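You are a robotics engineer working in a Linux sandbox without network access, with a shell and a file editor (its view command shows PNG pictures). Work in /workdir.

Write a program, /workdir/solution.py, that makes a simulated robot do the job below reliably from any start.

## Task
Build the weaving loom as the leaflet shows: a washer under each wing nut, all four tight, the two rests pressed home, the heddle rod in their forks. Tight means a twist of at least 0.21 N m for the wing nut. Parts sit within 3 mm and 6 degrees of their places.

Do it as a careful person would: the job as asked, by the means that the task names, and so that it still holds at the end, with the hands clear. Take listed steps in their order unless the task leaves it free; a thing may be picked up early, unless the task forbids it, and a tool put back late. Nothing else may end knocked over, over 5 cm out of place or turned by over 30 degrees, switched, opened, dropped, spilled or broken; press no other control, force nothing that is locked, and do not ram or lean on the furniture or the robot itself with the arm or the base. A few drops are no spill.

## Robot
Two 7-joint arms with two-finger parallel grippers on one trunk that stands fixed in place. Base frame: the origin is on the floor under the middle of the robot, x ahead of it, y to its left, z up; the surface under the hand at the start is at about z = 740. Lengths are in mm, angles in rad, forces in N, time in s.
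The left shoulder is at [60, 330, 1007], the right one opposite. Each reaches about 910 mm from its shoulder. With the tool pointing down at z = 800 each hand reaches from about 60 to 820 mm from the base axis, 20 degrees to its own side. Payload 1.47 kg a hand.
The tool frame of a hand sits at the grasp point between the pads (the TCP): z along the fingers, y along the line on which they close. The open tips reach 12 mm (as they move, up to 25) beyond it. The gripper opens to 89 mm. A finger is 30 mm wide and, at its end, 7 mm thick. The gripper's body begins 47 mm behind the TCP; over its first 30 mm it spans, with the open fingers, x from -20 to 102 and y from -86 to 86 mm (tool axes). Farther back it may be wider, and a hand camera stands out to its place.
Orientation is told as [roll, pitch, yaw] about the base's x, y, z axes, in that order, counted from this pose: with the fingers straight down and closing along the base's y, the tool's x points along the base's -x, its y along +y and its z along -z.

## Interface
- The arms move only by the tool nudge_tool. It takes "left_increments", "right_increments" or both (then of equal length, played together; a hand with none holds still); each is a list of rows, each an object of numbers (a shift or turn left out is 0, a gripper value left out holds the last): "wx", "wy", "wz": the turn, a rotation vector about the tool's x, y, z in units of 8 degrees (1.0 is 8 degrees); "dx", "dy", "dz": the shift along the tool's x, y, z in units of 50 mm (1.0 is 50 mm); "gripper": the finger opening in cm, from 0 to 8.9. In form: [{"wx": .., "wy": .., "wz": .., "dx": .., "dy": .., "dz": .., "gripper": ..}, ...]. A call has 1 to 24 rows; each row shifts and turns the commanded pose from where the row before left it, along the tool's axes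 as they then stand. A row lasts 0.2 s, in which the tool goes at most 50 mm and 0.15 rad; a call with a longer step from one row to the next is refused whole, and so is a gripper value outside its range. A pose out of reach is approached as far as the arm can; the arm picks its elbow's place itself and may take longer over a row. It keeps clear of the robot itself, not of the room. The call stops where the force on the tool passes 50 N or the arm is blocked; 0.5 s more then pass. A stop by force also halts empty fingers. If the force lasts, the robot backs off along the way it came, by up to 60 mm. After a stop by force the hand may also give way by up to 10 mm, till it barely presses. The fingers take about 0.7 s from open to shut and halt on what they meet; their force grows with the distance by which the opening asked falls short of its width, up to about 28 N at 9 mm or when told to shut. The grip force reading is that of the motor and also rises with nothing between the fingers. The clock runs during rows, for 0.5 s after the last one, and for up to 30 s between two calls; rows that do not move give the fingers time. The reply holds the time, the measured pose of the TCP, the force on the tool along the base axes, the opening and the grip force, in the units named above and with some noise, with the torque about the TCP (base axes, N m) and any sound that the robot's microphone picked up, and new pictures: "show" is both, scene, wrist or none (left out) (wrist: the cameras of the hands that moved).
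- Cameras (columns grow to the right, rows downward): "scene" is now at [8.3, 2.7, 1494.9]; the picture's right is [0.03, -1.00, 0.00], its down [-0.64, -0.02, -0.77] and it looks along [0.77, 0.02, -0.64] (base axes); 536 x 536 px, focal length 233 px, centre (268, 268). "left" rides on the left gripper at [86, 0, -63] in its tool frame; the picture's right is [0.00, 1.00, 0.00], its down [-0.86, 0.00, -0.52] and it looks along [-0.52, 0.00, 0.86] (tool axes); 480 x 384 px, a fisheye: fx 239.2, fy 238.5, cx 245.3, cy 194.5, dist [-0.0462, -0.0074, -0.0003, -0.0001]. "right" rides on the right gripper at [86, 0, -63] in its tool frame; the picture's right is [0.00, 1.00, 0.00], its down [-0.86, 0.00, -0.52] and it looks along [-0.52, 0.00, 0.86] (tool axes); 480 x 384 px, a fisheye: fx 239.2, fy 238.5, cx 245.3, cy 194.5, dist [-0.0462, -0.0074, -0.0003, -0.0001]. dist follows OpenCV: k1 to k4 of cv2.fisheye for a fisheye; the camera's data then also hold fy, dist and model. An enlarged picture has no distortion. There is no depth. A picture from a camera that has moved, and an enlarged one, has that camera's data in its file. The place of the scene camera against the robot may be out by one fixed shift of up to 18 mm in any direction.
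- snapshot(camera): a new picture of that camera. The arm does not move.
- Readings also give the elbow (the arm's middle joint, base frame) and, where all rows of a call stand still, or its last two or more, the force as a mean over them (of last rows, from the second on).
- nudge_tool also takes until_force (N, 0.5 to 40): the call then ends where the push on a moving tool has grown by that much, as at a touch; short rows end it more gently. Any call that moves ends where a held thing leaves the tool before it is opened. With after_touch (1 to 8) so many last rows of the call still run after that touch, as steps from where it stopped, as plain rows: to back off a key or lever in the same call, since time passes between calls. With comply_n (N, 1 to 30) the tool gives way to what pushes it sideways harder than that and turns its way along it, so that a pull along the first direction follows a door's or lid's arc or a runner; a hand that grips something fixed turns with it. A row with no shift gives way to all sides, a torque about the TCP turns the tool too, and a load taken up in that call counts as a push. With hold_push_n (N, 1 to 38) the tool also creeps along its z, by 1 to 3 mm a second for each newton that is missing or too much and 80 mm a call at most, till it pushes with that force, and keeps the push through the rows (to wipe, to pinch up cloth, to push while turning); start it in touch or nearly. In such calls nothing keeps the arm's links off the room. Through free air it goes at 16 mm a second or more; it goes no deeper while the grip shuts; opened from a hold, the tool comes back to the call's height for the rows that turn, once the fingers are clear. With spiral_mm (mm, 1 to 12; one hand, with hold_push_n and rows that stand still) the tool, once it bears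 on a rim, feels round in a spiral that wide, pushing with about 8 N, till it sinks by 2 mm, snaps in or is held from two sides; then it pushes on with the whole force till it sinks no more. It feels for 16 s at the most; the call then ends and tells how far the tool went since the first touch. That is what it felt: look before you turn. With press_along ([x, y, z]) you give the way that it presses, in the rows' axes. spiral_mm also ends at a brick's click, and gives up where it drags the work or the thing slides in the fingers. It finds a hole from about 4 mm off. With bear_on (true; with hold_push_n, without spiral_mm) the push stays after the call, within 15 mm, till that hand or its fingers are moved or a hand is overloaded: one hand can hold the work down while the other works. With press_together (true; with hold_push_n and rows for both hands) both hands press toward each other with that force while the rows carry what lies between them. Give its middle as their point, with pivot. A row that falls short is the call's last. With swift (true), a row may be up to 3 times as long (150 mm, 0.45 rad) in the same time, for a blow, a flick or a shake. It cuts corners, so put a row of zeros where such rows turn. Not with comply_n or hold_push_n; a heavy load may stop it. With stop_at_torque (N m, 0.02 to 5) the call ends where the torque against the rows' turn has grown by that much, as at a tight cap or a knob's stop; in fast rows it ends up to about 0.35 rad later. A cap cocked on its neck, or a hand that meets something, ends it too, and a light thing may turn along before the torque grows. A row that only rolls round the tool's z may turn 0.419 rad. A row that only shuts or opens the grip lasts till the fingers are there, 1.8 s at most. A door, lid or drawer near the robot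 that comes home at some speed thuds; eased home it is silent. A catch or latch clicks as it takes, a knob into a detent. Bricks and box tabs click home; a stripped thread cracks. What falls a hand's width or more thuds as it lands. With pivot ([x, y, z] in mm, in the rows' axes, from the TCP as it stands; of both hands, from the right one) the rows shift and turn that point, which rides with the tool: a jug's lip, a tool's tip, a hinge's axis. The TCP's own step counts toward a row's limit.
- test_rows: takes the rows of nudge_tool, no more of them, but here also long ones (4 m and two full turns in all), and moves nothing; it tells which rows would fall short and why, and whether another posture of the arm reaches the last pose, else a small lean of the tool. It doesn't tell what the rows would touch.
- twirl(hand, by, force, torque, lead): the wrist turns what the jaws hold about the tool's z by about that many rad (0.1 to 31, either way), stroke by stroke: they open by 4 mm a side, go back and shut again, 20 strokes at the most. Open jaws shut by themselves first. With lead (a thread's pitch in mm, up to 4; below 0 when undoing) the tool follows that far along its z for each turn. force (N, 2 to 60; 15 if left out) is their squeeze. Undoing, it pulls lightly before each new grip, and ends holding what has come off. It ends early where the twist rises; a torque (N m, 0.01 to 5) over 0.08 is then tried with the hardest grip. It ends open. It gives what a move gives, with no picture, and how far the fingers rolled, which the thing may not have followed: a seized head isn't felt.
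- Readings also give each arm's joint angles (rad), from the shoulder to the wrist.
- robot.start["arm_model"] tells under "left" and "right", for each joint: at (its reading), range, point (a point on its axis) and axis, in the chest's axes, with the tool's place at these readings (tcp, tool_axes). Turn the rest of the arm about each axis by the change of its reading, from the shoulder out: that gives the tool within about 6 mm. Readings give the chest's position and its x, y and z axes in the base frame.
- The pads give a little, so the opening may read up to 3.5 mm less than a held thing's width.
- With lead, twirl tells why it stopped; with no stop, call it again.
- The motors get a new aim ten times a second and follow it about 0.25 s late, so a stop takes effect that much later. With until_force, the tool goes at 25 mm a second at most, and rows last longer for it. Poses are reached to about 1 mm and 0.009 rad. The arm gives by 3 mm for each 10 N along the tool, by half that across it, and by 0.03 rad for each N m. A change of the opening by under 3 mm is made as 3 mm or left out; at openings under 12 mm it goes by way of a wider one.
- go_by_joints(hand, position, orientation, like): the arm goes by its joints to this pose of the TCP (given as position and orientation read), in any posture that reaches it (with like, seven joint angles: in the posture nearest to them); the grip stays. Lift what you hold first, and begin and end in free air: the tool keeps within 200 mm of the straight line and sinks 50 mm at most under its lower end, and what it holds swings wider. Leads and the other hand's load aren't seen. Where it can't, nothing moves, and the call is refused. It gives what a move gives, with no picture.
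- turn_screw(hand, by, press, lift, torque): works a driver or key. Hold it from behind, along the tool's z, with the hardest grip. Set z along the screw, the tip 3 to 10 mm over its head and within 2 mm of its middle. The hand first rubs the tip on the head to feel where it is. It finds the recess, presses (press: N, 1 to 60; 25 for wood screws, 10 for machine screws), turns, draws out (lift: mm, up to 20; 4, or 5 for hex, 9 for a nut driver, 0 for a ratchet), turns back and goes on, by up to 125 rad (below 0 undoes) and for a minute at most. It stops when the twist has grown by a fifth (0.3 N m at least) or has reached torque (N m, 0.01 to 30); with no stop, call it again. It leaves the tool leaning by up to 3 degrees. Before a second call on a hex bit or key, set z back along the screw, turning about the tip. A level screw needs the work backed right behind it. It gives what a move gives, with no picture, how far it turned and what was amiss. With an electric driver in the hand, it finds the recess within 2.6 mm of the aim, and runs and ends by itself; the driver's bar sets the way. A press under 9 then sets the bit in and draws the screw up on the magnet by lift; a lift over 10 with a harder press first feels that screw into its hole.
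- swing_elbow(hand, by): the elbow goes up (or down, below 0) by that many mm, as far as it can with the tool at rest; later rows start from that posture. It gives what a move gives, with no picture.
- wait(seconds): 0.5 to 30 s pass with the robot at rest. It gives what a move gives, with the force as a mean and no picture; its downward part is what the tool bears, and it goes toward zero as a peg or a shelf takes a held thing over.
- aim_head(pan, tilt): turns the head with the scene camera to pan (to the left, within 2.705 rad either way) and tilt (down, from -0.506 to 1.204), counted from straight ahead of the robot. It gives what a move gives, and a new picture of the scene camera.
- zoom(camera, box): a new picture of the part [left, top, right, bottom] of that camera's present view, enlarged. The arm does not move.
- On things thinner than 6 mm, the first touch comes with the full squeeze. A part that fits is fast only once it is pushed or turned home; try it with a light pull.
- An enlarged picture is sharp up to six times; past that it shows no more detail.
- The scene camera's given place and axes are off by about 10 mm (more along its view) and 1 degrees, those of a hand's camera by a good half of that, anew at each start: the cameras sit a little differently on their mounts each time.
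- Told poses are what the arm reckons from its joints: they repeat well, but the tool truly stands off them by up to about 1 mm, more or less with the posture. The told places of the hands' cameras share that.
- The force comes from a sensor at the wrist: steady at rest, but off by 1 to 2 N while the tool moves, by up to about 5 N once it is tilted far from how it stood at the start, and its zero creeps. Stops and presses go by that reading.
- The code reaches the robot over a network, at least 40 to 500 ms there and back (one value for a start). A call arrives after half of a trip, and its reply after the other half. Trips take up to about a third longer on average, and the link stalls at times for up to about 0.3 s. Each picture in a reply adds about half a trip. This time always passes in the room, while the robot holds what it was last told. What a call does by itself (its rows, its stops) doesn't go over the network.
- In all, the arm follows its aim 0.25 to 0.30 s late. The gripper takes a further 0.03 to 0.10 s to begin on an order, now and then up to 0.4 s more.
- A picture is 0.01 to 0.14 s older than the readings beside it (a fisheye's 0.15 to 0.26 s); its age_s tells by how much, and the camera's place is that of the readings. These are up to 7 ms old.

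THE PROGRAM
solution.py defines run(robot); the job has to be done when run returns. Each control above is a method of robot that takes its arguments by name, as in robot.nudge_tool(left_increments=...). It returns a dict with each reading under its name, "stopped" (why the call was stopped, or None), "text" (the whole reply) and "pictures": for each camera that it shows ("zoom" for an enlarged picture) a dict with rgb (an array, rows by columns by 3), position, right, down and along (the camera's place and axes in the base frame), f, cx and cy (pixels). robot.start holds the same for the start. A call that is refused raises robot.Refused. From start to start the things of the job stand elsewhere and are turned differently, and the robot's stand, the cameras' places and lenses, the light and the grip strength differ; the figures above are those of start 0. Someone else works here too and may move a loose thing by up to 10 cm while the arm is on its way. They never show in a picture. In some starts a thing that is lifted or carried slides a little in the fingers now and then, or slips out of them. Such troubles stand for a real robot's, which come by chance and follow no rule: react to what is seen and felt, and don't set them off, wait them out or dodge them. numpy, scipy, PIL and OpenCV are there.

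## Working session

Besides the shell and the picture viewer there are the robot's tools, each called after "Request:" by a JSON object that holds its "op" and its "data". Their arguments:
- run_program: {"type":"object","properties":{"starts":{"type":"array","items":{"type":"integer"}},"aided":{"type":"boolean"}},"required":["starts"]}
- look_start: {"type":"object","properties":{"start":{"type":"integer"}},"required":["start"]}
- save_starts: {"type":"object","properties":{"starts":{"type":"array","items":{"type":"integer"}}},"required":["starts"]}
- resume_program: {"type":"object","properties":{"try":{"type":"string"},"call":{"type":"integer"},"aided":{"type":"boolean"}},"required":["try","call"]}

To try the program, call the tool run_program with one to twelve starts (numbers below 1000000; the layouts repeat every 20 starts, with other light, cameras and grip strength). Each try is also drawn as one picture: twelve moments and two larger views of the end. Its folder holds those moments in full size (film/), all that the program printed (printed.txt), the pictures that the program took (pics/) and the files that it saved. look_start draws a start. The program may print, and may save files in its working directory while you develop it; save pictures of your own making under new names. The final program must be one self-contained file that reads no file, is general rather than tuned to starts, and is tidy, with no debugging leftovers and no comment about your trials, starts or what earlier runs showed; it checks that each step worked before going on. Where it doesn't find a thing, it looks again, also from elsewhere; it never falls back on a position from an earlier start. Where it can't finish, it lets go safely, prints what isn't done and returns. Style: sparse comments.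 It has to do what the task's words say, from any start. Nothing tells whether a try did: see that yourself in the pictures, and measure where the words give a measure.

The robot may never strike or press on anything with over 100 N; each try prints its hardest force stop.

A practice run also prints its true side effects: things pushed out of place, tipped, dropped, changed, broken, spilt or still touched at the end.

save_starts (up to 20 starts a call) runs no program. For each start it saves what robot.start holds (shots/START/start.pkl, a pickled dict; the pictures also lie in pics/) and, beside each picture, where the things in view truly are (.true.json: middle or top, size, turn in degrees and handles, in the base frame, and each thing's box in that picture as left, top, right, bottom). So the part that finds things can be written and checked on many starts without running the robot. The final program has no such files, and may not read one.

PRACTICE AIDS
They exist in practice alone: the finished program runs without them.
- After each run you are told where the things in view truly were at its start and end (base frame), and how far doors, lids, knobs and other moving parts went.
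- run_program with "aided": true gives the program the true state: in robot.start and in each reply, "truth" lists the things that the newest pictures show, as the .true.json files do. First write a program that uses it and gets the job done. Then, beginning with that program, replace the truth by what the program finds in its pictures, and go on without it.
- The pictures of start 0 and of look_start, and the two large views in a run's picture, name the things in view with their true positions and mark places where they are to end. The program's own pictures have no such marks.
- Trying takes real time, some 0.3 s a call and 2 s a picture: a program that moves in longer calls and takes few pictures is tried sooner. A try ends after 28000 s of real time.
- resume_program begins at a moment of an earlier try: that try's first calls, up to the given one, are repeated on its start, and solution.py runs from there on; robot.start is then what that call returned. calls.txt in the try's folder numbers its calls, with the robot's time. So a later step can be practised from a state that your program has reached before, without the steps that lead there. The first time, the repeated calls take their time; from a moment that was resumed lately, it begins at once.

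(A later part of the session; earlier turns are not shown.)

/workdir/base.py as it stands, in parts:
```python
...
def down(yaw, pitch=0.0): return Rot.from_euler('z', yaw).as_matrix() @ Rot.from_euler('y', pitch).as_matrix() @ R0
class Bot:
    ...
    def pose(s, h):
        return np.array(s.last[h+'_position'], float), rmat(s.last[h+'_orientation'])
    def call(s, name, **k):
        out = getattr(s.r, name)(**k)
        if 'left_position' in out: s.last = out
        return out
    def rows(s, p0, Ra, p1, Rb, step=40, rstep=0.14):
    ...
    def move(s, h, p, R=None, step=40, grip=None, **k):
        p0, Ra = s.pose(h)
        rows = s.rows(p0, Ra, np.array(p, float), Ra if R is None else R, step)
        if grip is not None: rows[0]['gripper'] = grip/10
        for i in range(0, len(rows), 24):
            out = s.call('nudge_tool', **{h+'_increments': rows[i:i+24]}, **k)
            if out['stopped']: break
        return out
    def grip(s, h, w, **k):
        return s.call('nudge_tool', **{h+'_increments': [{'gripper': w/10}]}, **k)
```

```bash
cd /workdir; ls -R runs/003_start0; cat runs/003_start0/calls.txt; cut -c1-600 runs/003_start0/printed.txt | head -70
```

```text
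runs/003_start0:
calls.txt
film
film.png
pics
printed.txt
solution.py

runs/003_start0/film:
00_0s.png
01_0s.png
02_5s.png
03_5s.png
04_5s.png
05_5s.png
06_11s.png
07_11s.png
08_11s.png
09_11s.png
10_15s.png
11_15s.png

runs/003_start0/pics:
000_left.json
000_left.png
000_right.json
000_right.png
000_scene.json
000_scene.png
003_scene.json
003_scene.png
004_zoom.json
004_zoom.png
005_left.json
005_left.png
006_zoom.json
006_zoom.png
007_left.json
007_left.png
009_zoom.json
009_zoom.png
010_right.json
010_right.png
011_zoom.json
011_zoom.png
1 2.4 s nudge_tool
2 4.2 s nudge_tool
3 5.4 s aim_head
4 5.5 s zoom
5 8.6 s nudge_tool
6 8.7 s zoom
7 10.8 s nudge_tool
8 10.9 s zoom
9 14.4 s nudge_tool
10 14.5 s zoom
/workdir/runs/003_start0 ['.link', 'solution.py', 'printed.txt', 'pics'] True
time_s: 2.4
left_position: [450.9, 499.2, 1050.5]
left_orientation: [-0.005, 0.0, -0.002]
left_wrist_force: [0.3, -0.5, 0.1]
left_ft_torque: [0.05, 0.03, -0.01]
left_gripper_width: 88.8
left_grip_force: 0.0
left_joint angles: [1.082, -0.651, -1.133, 1.957, -0.576, 1.51, -3.06]
left_elbow: [27.0, 493.0, 1253.9]
right_position: [483.8, -226.4, 1000.0]
right_orientation: [0.002, 0.0, -0.002]
right_wrist_force: [0.2, -0.5, -0.1]
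right_ft_torque: [0.07, 0.02, 0.0]
right_gripper_width: 88.8
right_grip_force: 0.1
right_joint angles: [1.609, -0.438, -1.192, 2.07, -0.424, 1.271, -2.553]
right_elbow: [113.0, -434.9, 1280.8]
left joints allow a turn about the tool's z of: [0.349, -6.283]
chest position: [0.0, -0.2, 1007.0]
chest axes: [[1.0, 0.0, -0.0001], [0.0, 1.0, 0.0002], [0.0001, -0.0002, 1.0]]
head pan, tilt: [0.024, 0.698]
time_s: 4.2
left_position: [450.8, 499.9, 1050.1]
left_orientation: [-0.003, 0.0, 0.002]
left_wrist_force: [-0.1, 0.2, 0.0]
left_ft_torque: [-0.03, -0.02, 0.0]
left_gripper_width: 88.8
left_grip_force: 0.0
left_joint angles: [1.079, -0.648, -1.133, 1.958, -0.576, 1.506, -3.06]
left_elbow: [27.0, 493.0, 1253.9]
right_position: [450.0, -450.5, 1051.1]
right_orientation: [0.004, -0.002, 0.0]
right_wrist_force: [0.1, -0.1, 0.1]
right_ft_torque: [0.02, 0.01, 0.01]
right_gripper_width: 88.8
right_grip_force: 0.0
right_joint angles: [1.182, -0.756, -1.065, 2.007, -0.641, 1.562, -2.876]
right_elbow: [33.0, -515.9, 1238.0]
right joints allow a turn about the tool's z of: [6.283, -0.524]
chest position: [-0.1, -0.1, 1007.0]
chest axes: [[1.0, -0.0001, 0.0], [0.0001, 1.0, -0.0001], [0.0, 0.0001, 1.0]]
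head pan, tilt: [0.026, 0.698]
time_s: 5.4
left_position: [450.8, 499.8, 1050.1]
left_orientation: [-0.003, 0.0, 0.002]
left_wrist_force: [-0.2, 0.2, 0.0]
left_ft_torque: [-0.03, -0.02, 0.0]
left_gripper_width: 88.8
left_grip_force: 0.0
left_joint angles: [1.079, -0.648, -1.133, 1.958, -0.576, 1.506, -3.06]
left_elbow: [27.0, 493.0, 1253.9]
right_position: [450.2, -450.1, 1050.8]
right_orientation: [0.002, 0.0, 0.0]
right_wrist_force: [0.1, -0.4, 0.2]
right_ft_torque: [0.05, 0.01, 0.0]
right_gripper_width: 88.8
right_grip_force: 0.1
right_joint angles: [1.183, -0.754, -1.066, 2.007, -0.641, 1.564, -2.875]
right_elbow: [33.9, -516.1, 1237.9]
chest position: [-0.1, -0.1, 1007.0]
chest axes: [[1.0, 0.0, 0.0], [0.0, 1.0, 0.0], [0.0, 0.0, 1.0]]
head pan, tilt: [0.099, 0.649]
4.47 times; it has an f, cx and cy of its own {'position': array([  10.6,   11.2, 1500.4]), 'right': array([ 0.0991, -0.9951,  0.    ]), 'down': array([-0.6019, -0.0599, -0.7963]), 'along': array([ 0.7924,  0.0789, -0.6049]), 'f': 1039.5, 'cx': 259.1, 'cy': 303.7, 'age_s': 0.074, 'rgb': (536, 536, 3)}
time_s: 8.6
left_position: [699.3, 131.2, 949.7]
left_orientation: [-0.004, -0.593, 0.007]
left_wrist_force: [-0.4, 0.4, 0.2]
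left_ft_torque: [-0.04, -0.01, -0.04]
left_gripper_width: 88.8
```

View /workdir/runs/003_start0/film.png

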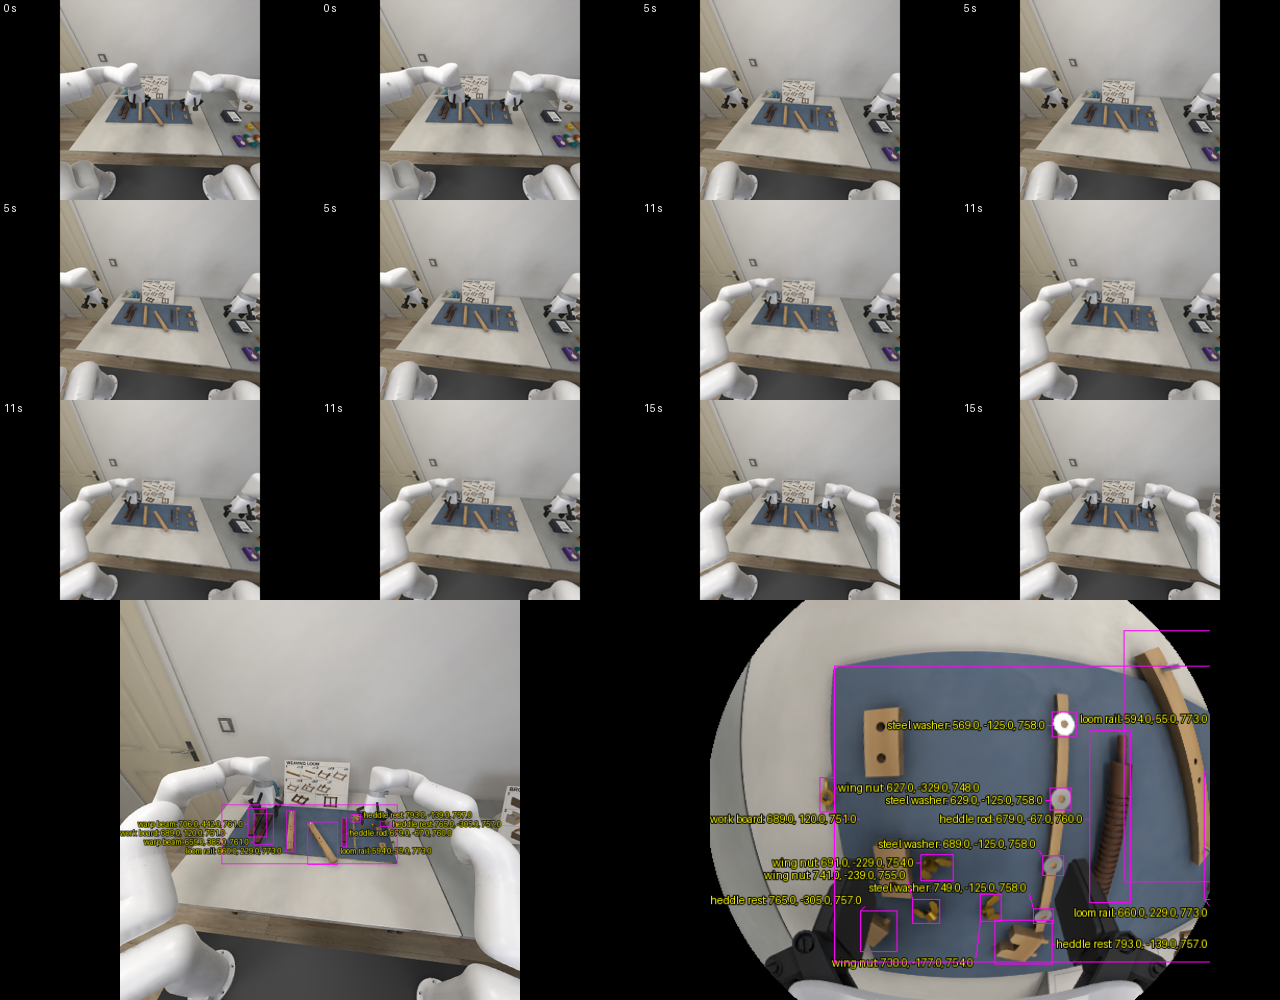

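View /workdir/runs/003_start0/pics/004_zoom.png

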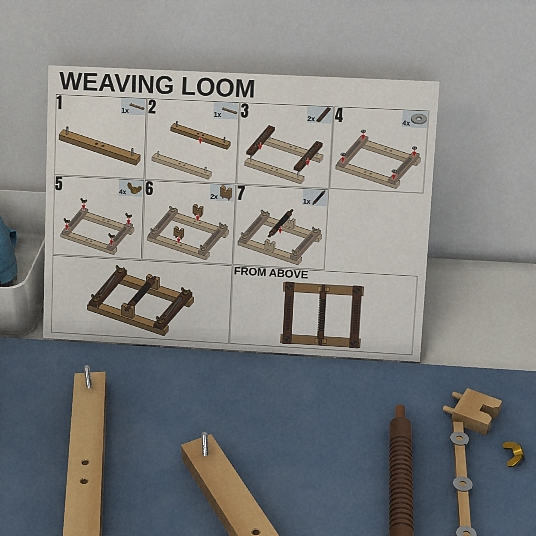

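View /workdir/runs/003_start0/pics/005_left.png

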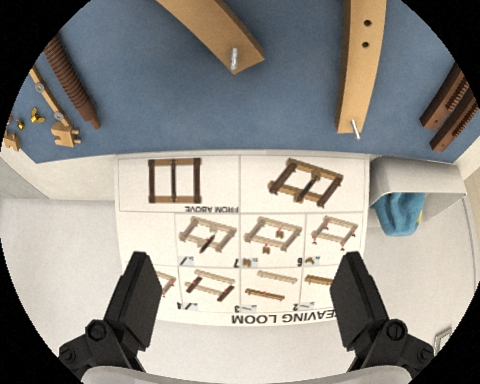

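View /workdir/runs/003_start0/pics/007_left.png

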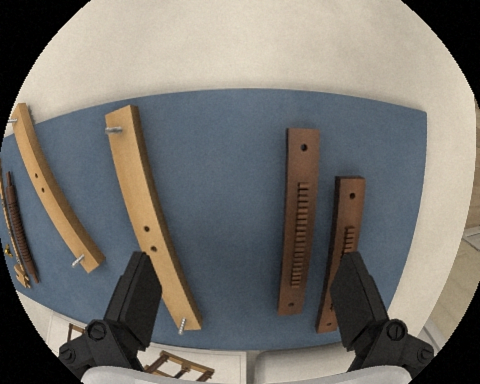

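View /workdir/runs/003_start0/pics/011_zoom.png

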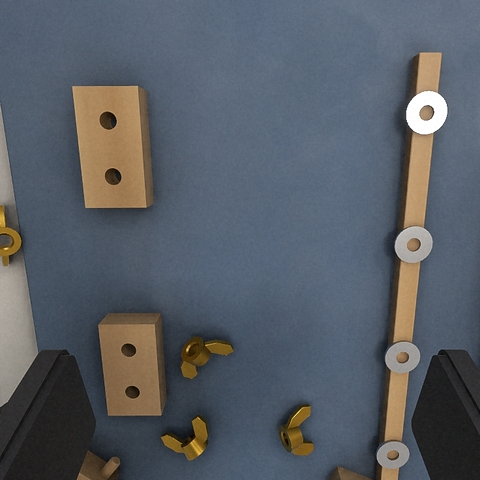

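```bash
cd /workdir; cat > prog.py <<'E'
def zoom_at(b, cam, P, half):
    pic = b.r.snapshot(camera=cam)['pictures'][cam]
    uv = proj(pic, np.array([P],float))[0]
    o = b.r.zoom(camera=cam, box=[int(uv[0]-half), int(uv[1]-half), int(uv[0]+half), int(uv[1]+half)])
    print(P, uv, o['text'])
    return o
def proj(pic, P):
    d = P - pic['position']
    x, y, z = d@pic['right'], d@pic['down'], d@pic['along']
    if pic.get('model') == 'fisheye':
        r = np.hypot(x, y)+1e-9; t = np.arctan2(r, z); k = pic['dist']
        td = t*(1+k[0]*t**2+k[1]*t**4+k[2]*t**6+k[3]*t**8)
        return np.stack([pic['cx']+pic['f']*td*x/r, pic['cy']+pic['fy']*td*y/r], -1)
    return np.stack([pic['cx']+pic['f']*x/z, pic['cy']+pic.get('fy',pic['f'])*y/z], -1)
def run(robot):
    b = Bot(robot)
    o = b.move('left', [450, 500, 1050])
    o = b.move('right', [450, -450, 1050])
    o = b.move('left', [730, 130, 990], down(0,-0.55), show='wrist')
    for box in ([120,150,240,270],[240,150,360,270],[130,210,250,330],[230,210,350,330]):
        robot.zoom(camera='left', box=box)
    b.move('left', [500, 300, 990], down(0,0))
    b.move('left', [660, 385, 850], down(0,0.3), show='wrist')
    robot.zoom(camera='left', box=[140,60,350,270])
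    b.move('left', [600, 385, 830], down(0,-0.2), show='wrist')
    robot.zoom(camera='left', box=[140,60,350,270])
    b.move('left', [500, 300, 990], down(0,0))
    o = b.move('right', [760, -200, 830], down(0,0.1), show='wrist')
    for P in ([741,-239,755],[691,-229,754],[738,-177,754],[765,-305,757],[793,-139,757]):
        zoom_at(b,'right',P,40)
E
cat base.py prog.py > solution.py
```

```text
(no output)
```

Request:
{"op": "run_program", "data": {"starts": [0], "aided": true}}

```text
start 0: the program ran to its end; ended at 21 s after 24 calls; force stops 0; side effects: none; picture: runs/004_start0/film.png
truly, at the start (base frame, mm): loom rail middle [660.0, 229.0, 773.0], turned 11.0 degrees; warp beam middle [659.0, 385.0, 761.0], turned 0.0 degrees; warp beam middle [706.0, 442.0, 761.0], turned -179.0 degrees; steel washer middle [569.0, -125.0, 758.0], turned -90.0 degrees; steel washer middle [629.0, -125.0, 758.0], turned -90.0 degrees; steel washer middle [689.0, -125.0, 758.0], turned -90.0 degrees; heddle rod middle [679.0, -67.0, 760.0], turned -90.0 degrees; heddle rest middle [765.0, -305.0, 757.0], turned 50.0 degrees; heddle rest middle [793.0, -139.0, 757.0], turned -25.0 degrees; wing nut middle [741.0, -239.0, 755.0], turned -52.0 degrees; wing nut middle [627.0, -329.0, 748.0], turned -5.0 degrees; wing nut middle [691.0, -229.0, 754.0], turned 126.0 degrees; wing nut middle [738.0, -177.0, 754.0], turned -174.0 degrees; loom rail middle [594.0, 55.0, 773.0], turned 33.0 degrees; work board middle [689.0, 120.0, 751.0], turned -90.0 degrees
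truly, at the end (base frame, mm): loom rail middle [660.0, 229.0, 773.0], turned 11.0 degrees; warp beam middle [659.0, 385.0, 761.0], turned 0.0 degrees; warp beam middle [706.0, 442.0, 761.0], turned -179.0 degrees; steel washer middle [569.0, -125.0, 758.0], turned -90.0 degrees; steel washer middle [629.0, -125.0, 758.0], turned -90.0 degrees; steel washer middle [689.0, -125.0, 758.0], turned -90.0 degrees; steel washer middle [749.0, -125.0, 758.0], turned -90.0 degrees; heddle rod middle [679.0, -67.0, 760.0], turned -90.0 degrees; heddle rest middle [765.0, -305.0, 757.0], turned 50.0 degrees; heddle rest middle [793.0, -139.0, 757.0], turned -25.0 degrees; wing nut middle [741.0, -239.0, 755.0], turned -52.0 degrees; wing nut middle [627.0, -329.0, 748.0], turned -5.0 degrees; wing nut middle [691.0, -229.0, 754.0], turned 126.0 degrees; wing nut middle [738.0, -177.0, 754.0], turned -174.0 degrees; loom rail middle [594.0, 55.0, 773.0], turned 33.0 degrees; work board middle [689.0, 120.0, 751.0], turned -90.0 degrees
[741, -239, 755] [211.21677026 195.78766441] 5.70 times; it has an f, cx and cy of its own
[691, -229, 754] [222.52389566 128.14219456] 5.18 times; it has an f, cx and cy of its own
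[738, -177, 754] [294.64651884 191.4100676 ] 5.55 times; it has an f, cx and cy of its own
[765, -305, 757] [136.98411439 222.23879522] 4.26 times; it has an f, cx and cy of its own
[793, -139, 757] [329.97468568 249.21774148] 4.57 times; it has an f, cx and cy of its own
```

```bash
cd /workdir; ls runs/004_start0/pics/*.png; cat > mont.py <<'E'
import sys
from PIL import Image, ImageDraw
# usage: mont.py out ncols [rot180] files...
out=sys.argv[1]; nc=int(sys.argv[2]); fs=sys.argv[3:]
rot=False; sc=1
while fs and fs[0].startswith('-'):
    a=fs.pop(0)
    if a=='-r': rot=True
    elif a.startswith('-s'): sc=float(a[2:])
ims=[Image.open(f).convert('RGB') for f in fs]
if rot: ims=[i.rotate(180) for i in ims]
ims=[i.resize((int(i.width*sc),int(i.height*sc)),Image.LANCZOS) for i in ims]
w=max(i.width for i in ims); h=max(i.height for i in ims)
W=Image.new('RGB',(w*nc,h*((len(ims)+nc-1)//nc)))
d=ImageDraw.Draw(W)
for k,i in enumerate(ims):
    W.paste(i,((k%nc)*w,(k//nc)*h)); d.text(((k%nc)*w+3,(k//nc)*h+3),'/'.join(fs[k].split('/')[-3:]).replace('pics/',''),fill=(255,255,0))
W.save(out)
E
z=(runs/004_start0/pics/*zoom.png); python3 mont.py tmp/a.png 2 -r -s1.5 ${z[@]:0:4};  python3 mont.py tmp/b.png 4 ${z[@]:4:7}
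```

```text
runs/004_start0/pics/000_left.png
runs/004_start0/pics/000_right.png
runs/004_start0/pics/000_scene.png
runs/004_start0/pics/003_left.png
runs/004_start0/pics/005_zoom.png
runs/004_start0/pics/006_zoom.png
runs/004_start0/pics/007_zoom.png
runs/004_start0/pics/008_zoom.png
runs/004_start0/pics/010_left.png
runs/004_start0/pics/012_zoom.png
runs/004_start0/pics/013_left.png
runs/004_start0/pics/014_zoom.png
runs/004_start0/pics/016_right.png
runs/004_start0/pics/018_right.png
runs/004_start0/pics/019_zoom.png
runs/004_start0/pics/020_right.png
runs/004_start0/pics/021_zoom.png
runs/004_start0/pics/022_right.png
runs/004_start0/pics/023_zoom.png
runs/004_start0/pics/024_right.png
runs/004_start0/pics/025_zoom.png
runs/004_start0/pics/026_right.png
runs/004_start0/pics/027_zoom.png
```

View /workdir/tmp/a.png

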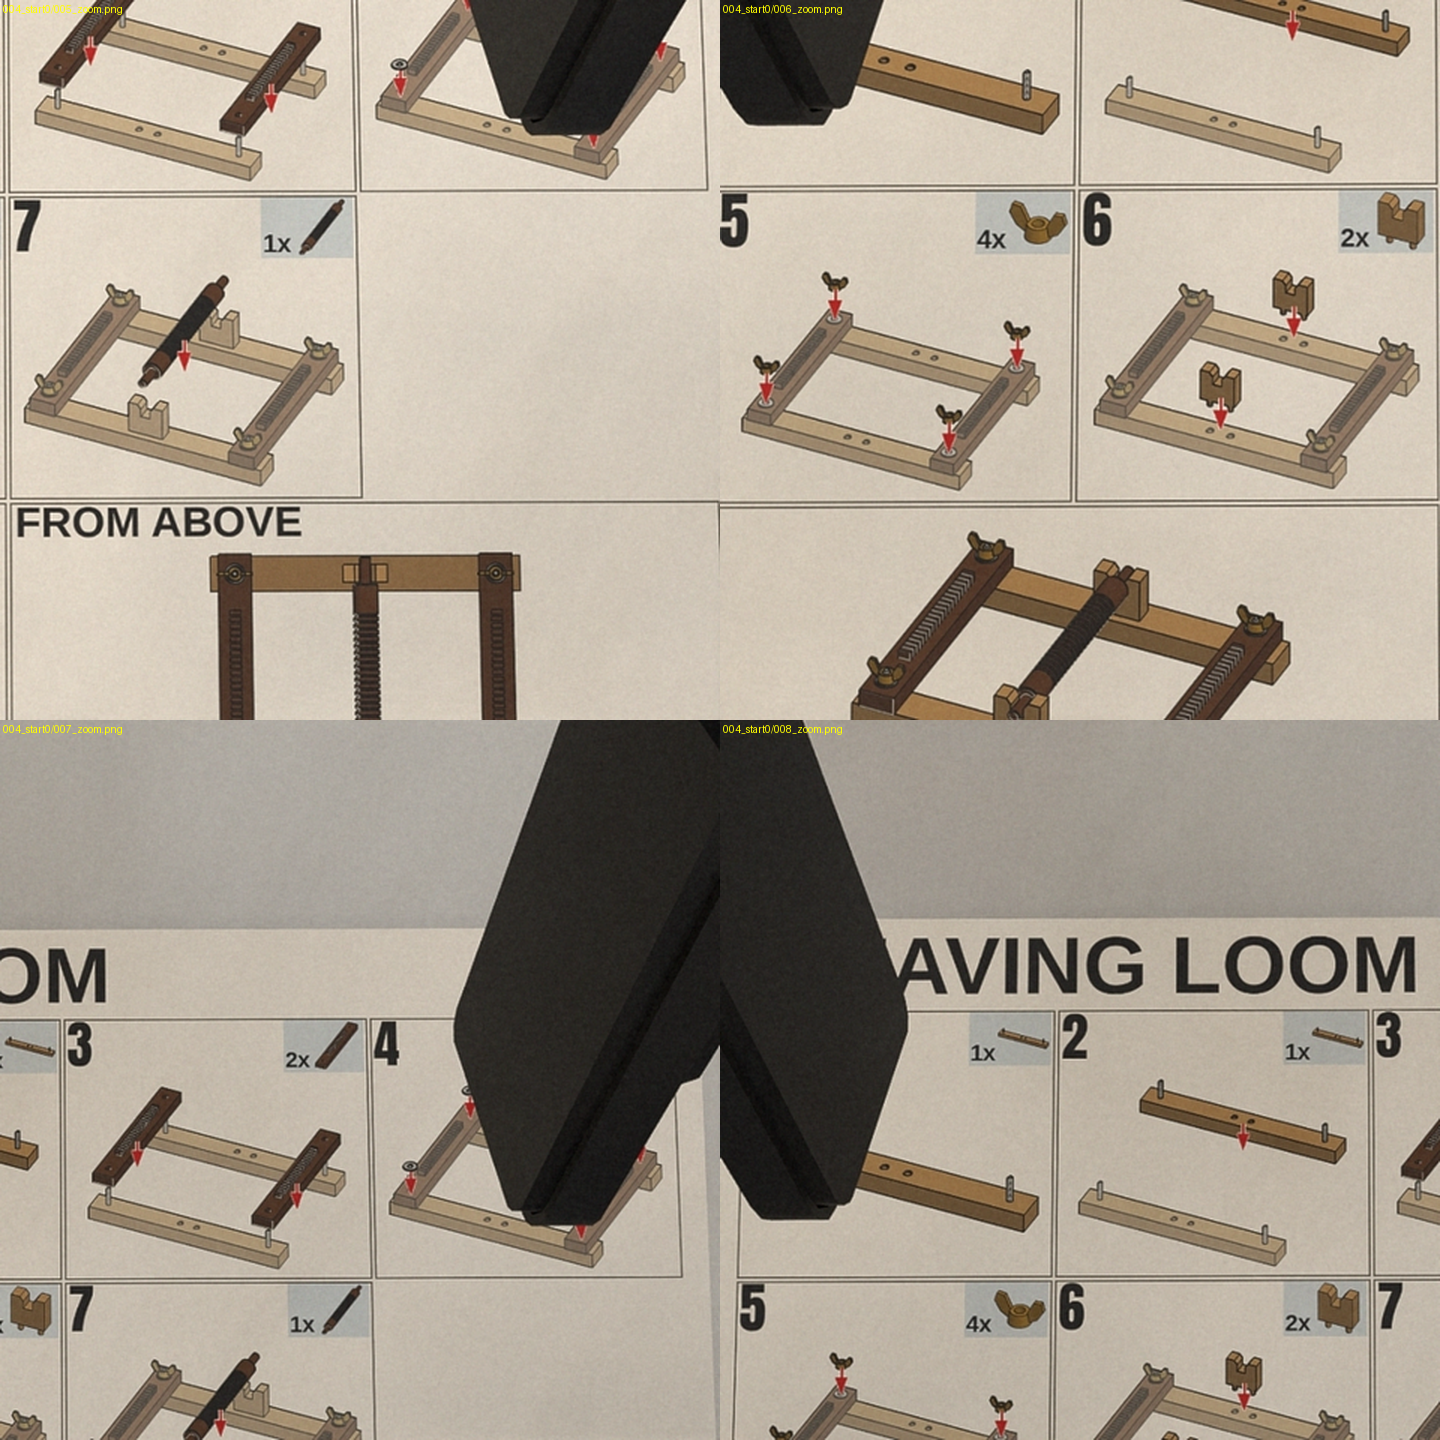

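View /workdir/tmp/b.png

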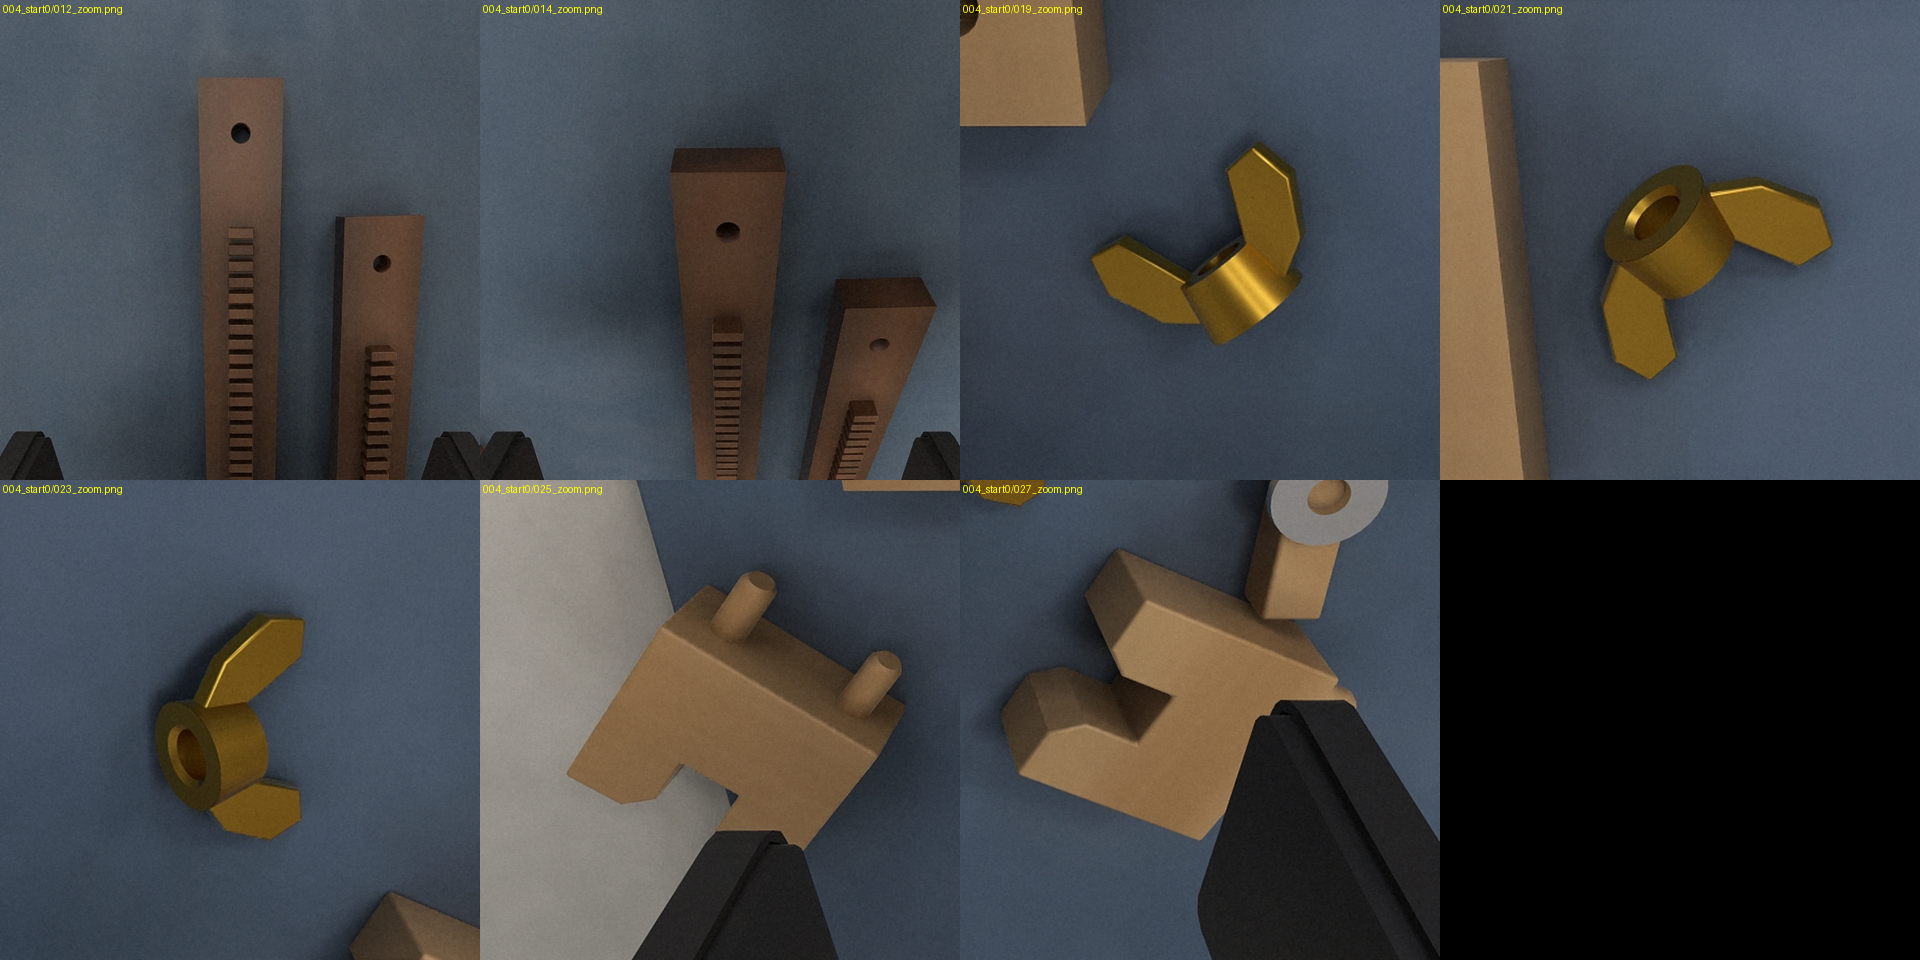

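```bash
cd /workdir; cat >> base.py <<'E'
def proj(pic, P):
    d = np.asarray(P, float) - pic['position']
    x, y, z = d@pic['right'], d@pic['down'], d@pic['along']
    if pic.get('model') == 'fisheye':
        r = np.hypot(x, y)+1e-9; t = np.arctan2(r, z); k = pic['dist']
        td = t*(1+k[0]*t**2+k[1]*t**4+k[2]*t**6+k[3]*t**8)
        return np.stack([pic['cx']+pic['f']*td*x/r, pic['cy']+pic['fy']*td*y/r], -1)
    return np.stack([pic['cx']+pic['f']*x/z, pic['cy']+pic.get('fy',pic['f'])*y/z], -1)
CAMP = np.array([86.,0,-63]); CAMR = np.array([[0,1,0],[-.8562,0,-.5168],[-.5168,0,.8562]]).T
def cam_pose(pos, target, dn):
    a = np.array(target,float)-pos; a/=np.linalg.norm(a)
    r = np.cross(dn, a); r/=np.linalg.norm(r)
    Rc = np.stack([r, np.cross(a,r), a],1)
    R = Rot.from_matrix(Rc @ CAMR.T).as_matrix()
    return np.array(pos)-R@CAMP, R
def zoom_at(b, cam, P, half):
    pic = dict(b.r.start['pictures'][cam])
    p,R = b.pose(cam); Rc = R@CAMR
    pic.update(position=p+R@CAMP, right=Rc[:,0], down=Rc[:,1], along=Rc[:,2])
    uv = proj(pic, P)
    uv = np.clip(uv, [half,half],[480-half,384-half])
    o = b.r.zoom(camera=cam, box=[int(uv[0]-half), int(uv[1]-half), int(uv[0]+half), int(uv[1]+half)])
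    return o
E
cat > prog.py <<'E'
def run(robot):
    b = Bot(robot)
    b.move('right', [500, -130, 950], down(0))
    p,R = cam_pose(np.array([500,120,970.]), [500,-130,970], [0,0,1])
    print(p,R)
    p0,Ra = b.pose('left')
    o = robot.test_rows(left_increments=b.rows(p0,Ra,p,R)); print(o)
    p,R = cam_pose(np.array([500,120,970.]), [500,-130,970], [1,0,0])
    o = robot.test_rows(left_increments=b.rows(p0,Ra,p,R)); print(o)
    b.move('left',[500,200,1000])
    o = b.move('left', p, R, show='both'); print(o['text'])
    for yaw in (0, np.pi/2):
        b.move('right', [500, -130, 950], down(yaw))
        for w in (89, 40, 14, 0):
            o = b.grip('right', w); o = b.call('wait', seconds=0.5); print(yaw, w, o['right_position'], o['right_orientation'], o['right_gripper_width'], o['right_grip_force'])
            if w in (89, 14): zoom_at(b,'left',[500,-130,1020],130)
            zoom_at(b,'left',[500,-130,950],55)
            if yaw==0: robot.zoom(camera='right', box=[145,180,345,380])
    print(o['text'])
E
cat base.py prog.py > solution.py
```

```text
(no output)
```

Request:
{"op": "run_program", "data": {"starts": [0]}}

```text
start 0: the program ran to its end; ended at 32 s after 39 calls; force stops 0; side effects: none; picture: runs/005_start0/film.png
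truly, at the start (base frame, mm): loom rail middle [660.0, 229.0, 773.0], turned 11.0 degrees; warp beam middle [659.0, 385.0, 761.0], turned 0.0 degrees; warp beam middle [706.0, 442.0, 761.0], turned -179.0 degrees; steel washer middle [569.0, -125.0, 758.0], turned -90.0 degrees; steel washer middle [629.0, -125.0, 758.0], turned -90.0 degrees; steel washer middle [689.0, -125.0, 758.0], turned -90.0 degrees; heddle rod middle [679.0, -67.0, 760.0], turned -90.0 degrees; heddle rest middle [765.0, -305.0, 757.0], turned 50.0 degrees; heddle rest middle [793.0, -139.0, 757.0], turned -25.0 degrees; wing nut middle [741.0, -239.0, 755.0], turned -52.0 degrees; wing nut middle [627.0, -329.0, 748.0], turned -5.0 degrees; wing nut middle [691.0, -229.0, 754.0], turned 126.0 degrees; wing nut middle [738.0, -177.0, 754.0], turned -174.0 degrees; loom rail middle [594.0, 55.0, 773.0], turned 33.0 degrees; work board middle [689.0, 120.0, 751.0], turned -90.0 degrees
truly, at the end (base frame, mm): loom rail middle [660.0, 229.0, 773.0], turned 11.0 degrees; warp beam middle [659.0, 385.0, 761.0], turned 0.0 degrees; warp beam middle [706.0, 442.0, 761.0], turned -179.0 degrees; steel washer middle [569.0, -125.0, 758.0], turned -90.0 degrees; steel washer middle [629.0, -125.0, 758.0], turned -90.0 degrees; steel washer middle [689.0, -125.0, 758.0], turned -90.0 degrees; steel washer middle [749.0, -125.0, 758.0], turned -90.0 degrees; heddle rod middle [679.0, -67.0, 760.0], turned -90.0 degrees; heddle rest middle [765.0, -305.0, 757.0], turned 50.0 degrees; heddle rest middle [793.0, -139.0, 757.0], turned -25.0 degrees; wing nut middle [741.0, -239.0, 755.0], turned -52.0 degrees; wing nut middle [627.0, -329.0, 748.0], turned -5.0 degrees; wing nut middle [691.0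, -229.0, 754.0], turned 126.0 degrees; wing nut middle [738.0, -177.0, 754.0], turned -174.0 degrees; loom rail middle [594.0, 55.0, 773.0], turned 33.0 degrees; work board middle [689.0, 120.0, 751.0], turned -90.0 degrees
the arm reaches the last pose)', 'left hand would fall short': 'row 11, 12, 13 (row 11: joint 7 at its end (1 is at the shoulder); short by 9.0 mm and 0.105 rad; another posture of the arm reaches the last pose)', 'pictures': {}}
{'stopped': None, 'text': 'every row is in reach', 'every row is in reach': '', 'pictures': {}}
time_s: 7.3
left_position: [541.1, 20.9, 970.3]
left_orientation: [-1.571, -0.002, -0.541]
left_wrist_force: [0.6, -0.3, -0.1]
left_ft_torque: [0.0, 0.04, -0.09]
left_gripper_width: 88.8
left_grip_force: 0.0
left_joint angles: [2.466, -1.855, -1.41, 1.527, -0.332, 1.309, -2.997]
left_elbow: [314.0, 467.0, 933.0]
right_position: [499.9, -130.5, 950.0]
right_orientation: [0.0, 0.0, -0.002]
right_wrist_force: [0.1, -0.2, 0.0]
right_ft_torque: [0.03, 0.02, 0.0]
right_gripper_width: 88.8
right_grip_force: 0.1
right_joint angles: [2.267, -0.281, -1.745, 2.011, -0.312, 1.1, -2.48]
right_elbow: [158.0, -366.1, 1286.0]
left joints allow a turn about the tool's z of: [0.175, -6.283]
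chest position: [-0.2, -0.1, 1007.0]
chest axes: [[1.0, 0.0, 0.0001], [0.0, 1.0, 0.0], [-0.0001, 0.0, 1.0]]
head pan, tilt: [0.024, 0.698]
0 89 [500.1, -129.4, 950.1] [0.0, 0.0, -0.002] 88.8 0.0
0 40 [500.1, -129.4, 950.1] [0.0, 0.0, -0.002] 40.4 0.0
0 14 [500.1, -129.4, 950.1] [0.0, 0.0, -0.002] 14.4 0.1
0 0 [500.1, -129.4, 950.1] [0.0, 0.0, -0.002] 0.0 20.7
1.5707963267948966 89 [500.3, -129.7, 950.0] [0.002, 0.002, 1.225] 88.8 0.0
1.5707963267948966 40 [500.3, -129.7, 950.0] [0.002, 0.002, 1.225] 40.0 0.0
1.5707963267948966 14 [500.3, -129.7, 950.0] [0.002, 0.002, 1.225] 14.0 0.0
1.5707963267948966 0 [500.3, -129.7, 950.0] [0.002, 0.002, 1.225] 0.0 23.0
time_s: 32.0
left_position: [541.0, 21.2, 969.8]
left_orientation: [-1.569, 0.0, -0.539]
left_wrist_force: [0.4, 0.0, -0.5]
left_mean force: [0.38, 0.01, -0.51]
left_ft_torque: [-0.04, 0.05, -0.04]
left_gripper_width: 88.8
left_grip_force: 0.1
left_joint angles: [2.463, -1.855, -1.41, 1.531, -0.333, 1.306, -2.995]
left_elbow: [313.0, 468.0, 933.0]
right_position: [500.3, -129.7, 950.0]
right_orientation: [0.002, 0.002, 1.225]
right_wrist_force: [0.2, -0.1, 0.0]
right_mean force: [0.1, -0.1, -0.09]
right_ft_torque: [0.02, 0.02, 0.0]
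right_gripper_width: 0.0
right_grip_force: 23.0
right_joint angles: [2.588, -1.717, -0.96, 1.888, -1.522, 2.197, -3.061]
right_elbow: [333.0, -448.0, 993.9]
chest position: [-0.1, -0.1, 1007.0]
chest axes: [[1.0, 0.0, 0.0], [0.0, 1.0, 0.0], [0.0, 0.0, 1.0]]
head pan, tilt: [0.026, 0.698]
```

Request:
{"op": "save_starts", "data": {"starts": [20,40,21,1007]}}

```text
shots/20: start.pkl, pics/000_scene.true.json, pics/000_right.true.json, pics/000_left.true.json
shots/40: start.pkl, pics/000_scene.true.json, pics/000_right.true.json, pics/000_left.true.json
shots/21: start.pkl, pics/000_scene.true.json, pics/000_right.true.json, pics/000_left.true.json
shots/1007: start.pkl, pics/000_scene.true.json, pics/000_right.true.json, pics/000_left.true.json
```

```bash
cd /workdir; head -c 1500 runs/005_start0/printed.txt; python3 - <<'E'
import json,pickle
for i in (20,40,21,1007):
    T={}
    for c in ['scene','left','right']:
        for t in json.load(open(f'/workdir/shots/{i}/pics/000_{c}.true.json'))['things']:
            T[(t['name'],tuple(t['centre']))]=t
    print('---',i, [ (k[0],k[1],T[k]['yaw'],T[k]['tilt']) for k in sorted(T) if 'washer' not in k[0]])
for i in range(8):
    s=pickle.load(open(f'/workdir/shots/{i}/start.pkl','rb'))
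    print(i, s['chest position'], [(c,p['f'],p['cx'],p['cy'],p.get('fy'),p.get('dist'),p['rgb'].shape) for c,p in s['pictures'].items() if c!='left'])
E
python3 mont.py tmp/a.png 4 runs/005_start0/pics/*zoom.png
```

```text
[ 500.           21.62250333 1011.07150045] [[-1.11022302e-16  1.00000000e+00 -1.66533454e-16]
 [ 5.16758485e-01 -1.11022302e-16 -8.56131221e-01]
 [-8.56131221e-01 -1.66533454e-16 -5.16758485e-01]]
{'stopped': None, 'text': 'left hand would fall short: row 11, 12, 13 (row 11: joint 7 at its end (1 is at the shoulder); short by 9.0 mm and 0.105 rad; another posture of the arm reaches the last pose)', 'left hand would fall short': 'row 11, 12, 13 (row 11: joint 7 at its end (1 is at the shoulder); short by 9.0 mm and 0.105 rad; another posture of the arm reaches the last pose)', 'pictures': {}}
{'stopped': None, 'text': 'every row is in reach', 'every row is in reach': '', 'pictures': {}}
time_s: 7.3
left_position: [541.1, 20.9, 970.3]
left_orientation: [-1.571, -0.002, -0.541]
left_wrist_force: [0.6, -0.3, -0.1]
left_ft_torque: [0.0, 0.04, -0.09]
left_gripper_width: 88.8
left_grip_force: 0.0
left_joint angles: [2.466, -1.855, -1.41, 1.527, -0.332, 1.309, -2.997]
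left_elbow: [314.0, 467.0, 933.0]
right_position: [499.9, -130.5, 950.0]
right_orientation: [0.0, 0.0, -0.002]
right_wrist_force: [0.1, -0.2, 0.0]
right_ft_torque: [0.03, 0.02, 0.0]
right_gripper_width: 88.8
right_grip_force: 0.1
right_joint angles: [2.267, -0.281, -1.745, 2.011, -0.312, 1.1, -2.48]
right_elbow: [158.0, -366.1, 1286.0]
left joints allow a turn about the tool's z of: [0.175, -6.283]
chest position: [-0.2, -0.1, 1007.0]
chest axes: [[1.0, 0.0, 0.0001], [0.0, 1.0, 0.0], [-0.0001, 0.0, 1.0]]
head pan, tilt--- 20 [('heddle rest', (765.0, -304.0, 757.0), 51.0, 90), ('heddle rest', (793.0, -139.0, 757.0), -25.0, 90), ('heddle rod', (679.0, -67.0, 760.0), -90.0, 11), ('loom rail', (594.0, 55.0, 773.0), 33.0, 0), ('loom rail', (660.0, 229.0, 773.0), 11.0, 0), ('warp beam', (659.0, 385.0, 761.0), 0.0, 0), ('warp beam', (706.0, 442.0, 761.0), -178.0, 0), ('wing nut', (627.0, -328.0, 748.0), -5.0, 146), ('wing nut', (691.0, -229.0, 754.0), 126.0, 116), ('wing nut', (738.0, -177.0, 754.0), -174.0, 116), ('wing nut', (741.0, -238.0, 755.0), -52.0, 98), ('work board', (689.0, 120.0, 751.0), -90.0, 0)]
--- 40 [('heddle rest', (765.0, -304.0, 757.0), 51.0, 90), ('heddle rest', (793.0, -139.0, 757.0), -25.0, 90), ('heddle rod', (679.0, -67.0, 760.0), -90.0, 11), ('loom rail', (594.0, 55.0, 773.0), 33.0, 0), ('loom rail', (660.0, 229.0, 773.0), 11.0, 0), ('warp beam', (659.0, 385.0, 761.0), 0.0, 0), ('warp beam', (706.0, 442.0, 761.0), -178.0, 0), ('wing nut', (627.0, -328.0, 748.0), -5.0, 146), ('wing nut', (691.0, -229.0, 754.0), 126.0, 116), ('wing nut', (738.0, -177.0, 754.0), -174.0, 116), ('wing nut', (741.0, -238.0, 755.0), -52.0, 98)]
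--- 21 [('heddle rest', (716.0, -280.0, 755.0), -111.0, 90), ('heddle rest', (725.0, -162.0, 757.0), 20.0, 90), ('heddle rod', (629.0, -17.0, 760.0), -90.0, 11), ('loom rail', (505.0, 141.0, 773.0), 58.0, 0), ('loom rail', (700.0, 263.0, 773.0), 101.0, 0), ('warp beam', (609.0, 435.0, 761.0), 0.0, 0), ('warp beam', (701.0, 524.0, 761.0), -18.0, 0), ('wing nut', (493.0, -158.0, 755.0), -165.0, 99), ('wing nut', (539.0, -165.0, 754.0), 164.0, 116), ('wing nut', (564.0, -120.0, 754.0), -49.0, 116), ('wing nut', (592.0, -198.0, 754.0), 139.0, 116), ('work board', (639.0, 170.0, 751.0), -90.0, 0)]
--- 1007 [('heddle rest', (607.0, -235.0, 774.0), 167.0, 16), ('heddle rest', (608.0, -267.0, 757.0), 167.0, 90), ('heddle rod', (629.0, -17.0, 760.0), -90.0, 11), ('loom rail', (468.0, 177.0, 773.0), -136.0, 0), ('loom rail', (622.0, 230.0, 773.0), 91.0, 0), ('warp beam', (655.0, 586.0, 761.0), -7.0, 0), ('warp beam', (675.0, 461.0, 761.0), -37.0, 0), ('wing nut', (664.0, -278.0, 747.0), -99.0, 89), ('wing nut', (706.0, -233.0, 754.0), -86.0, 116), ('wing nut', (731.0, -185.0, 754.0), -126.0, 116), ('wing nut', (746.0, -116.0, 755.0), -30.0, 99), ('work board', (639.0, 170.0, 751.0), -90.0, 0)]
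0 [-0.1, -0.1, 1007.0] [('scene', 232.7, 268.0, 268.0, None, None, (536, 536, 3)), ('right', 239.2, 245.3, 194.5, 238.5, array([-0.0462, -0.0074, -0.0003, -0.0001]), (384, 480, 3))]
1 [-0.1, -0.0, 1006.9] [('scene', 257.4, 268.0, 268.0, None, None, (536, 536, 3)), ('right', 239.2, 245.3, 194.5, 238.5, array([-0.0462, -0.0074, -0.0003, -0.0001]), (384, 480, 3))]
2 [-0.0, 0.1, 1007.1] [('scene', 246.7, 268.0, 268.0, None, None, (536, 536, 3)), ('right', 239.2, 245.3, 194.5, 238.5, array([-0.0462, -0.0074, -0.0003, -0.0001]), (384, 480, 3))]
3 [0.1, -0.1, 1006.8] [('scene', 253.8, 268.0, 268.0, None, None, (536, 536, 3)), ('right', 239.2, 245.3, 194.5, 238.5, array([-0.0462, -0.0074, -0.0003, -0.0001]), (384, 480, 3))]
4 [0.1, 0.1, 1006.9] [('scene', 227.0, 268.0, 268.0, None, None, (536, 536, 3)), ('right', 239.2, 245.3, 194.5, 238.5, array([-0.0462, -0.0074, -0.0003, -0.0001]), (384, 480, 3))]
5 [0.2, 0.0, 1007.0] [('scene', 208.4, 268.0, 268.0, None, None, (536, 536, 3)), ('right', 239.2, 245.3, 194.5, 238.5, array([-0.0462, -0.0074, -0.0003, -0.0001]), (384, 480, 3))]
6 [-0.0, -0.1, 1006.8] [('scene', 239.0, 268.0, 268.0, None, None, (536, 536, 3)), ('right', 239.2, 245.3, 194.5, 238.5, array([-0.0462, -0.0074, -0.0003, -0.0001]), (384, 480, 3))]
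7 [-0.1, 0.2, 1006.9] [('scene', 270.3, 268.0, 268.0, None, None, (536, 536, 3)), ('right', 239.2, 245.3, 194.5, 238.5, array([-0.0462, -0.0074, -0.0003, -0.0001]), (384, 480, 3))]
```

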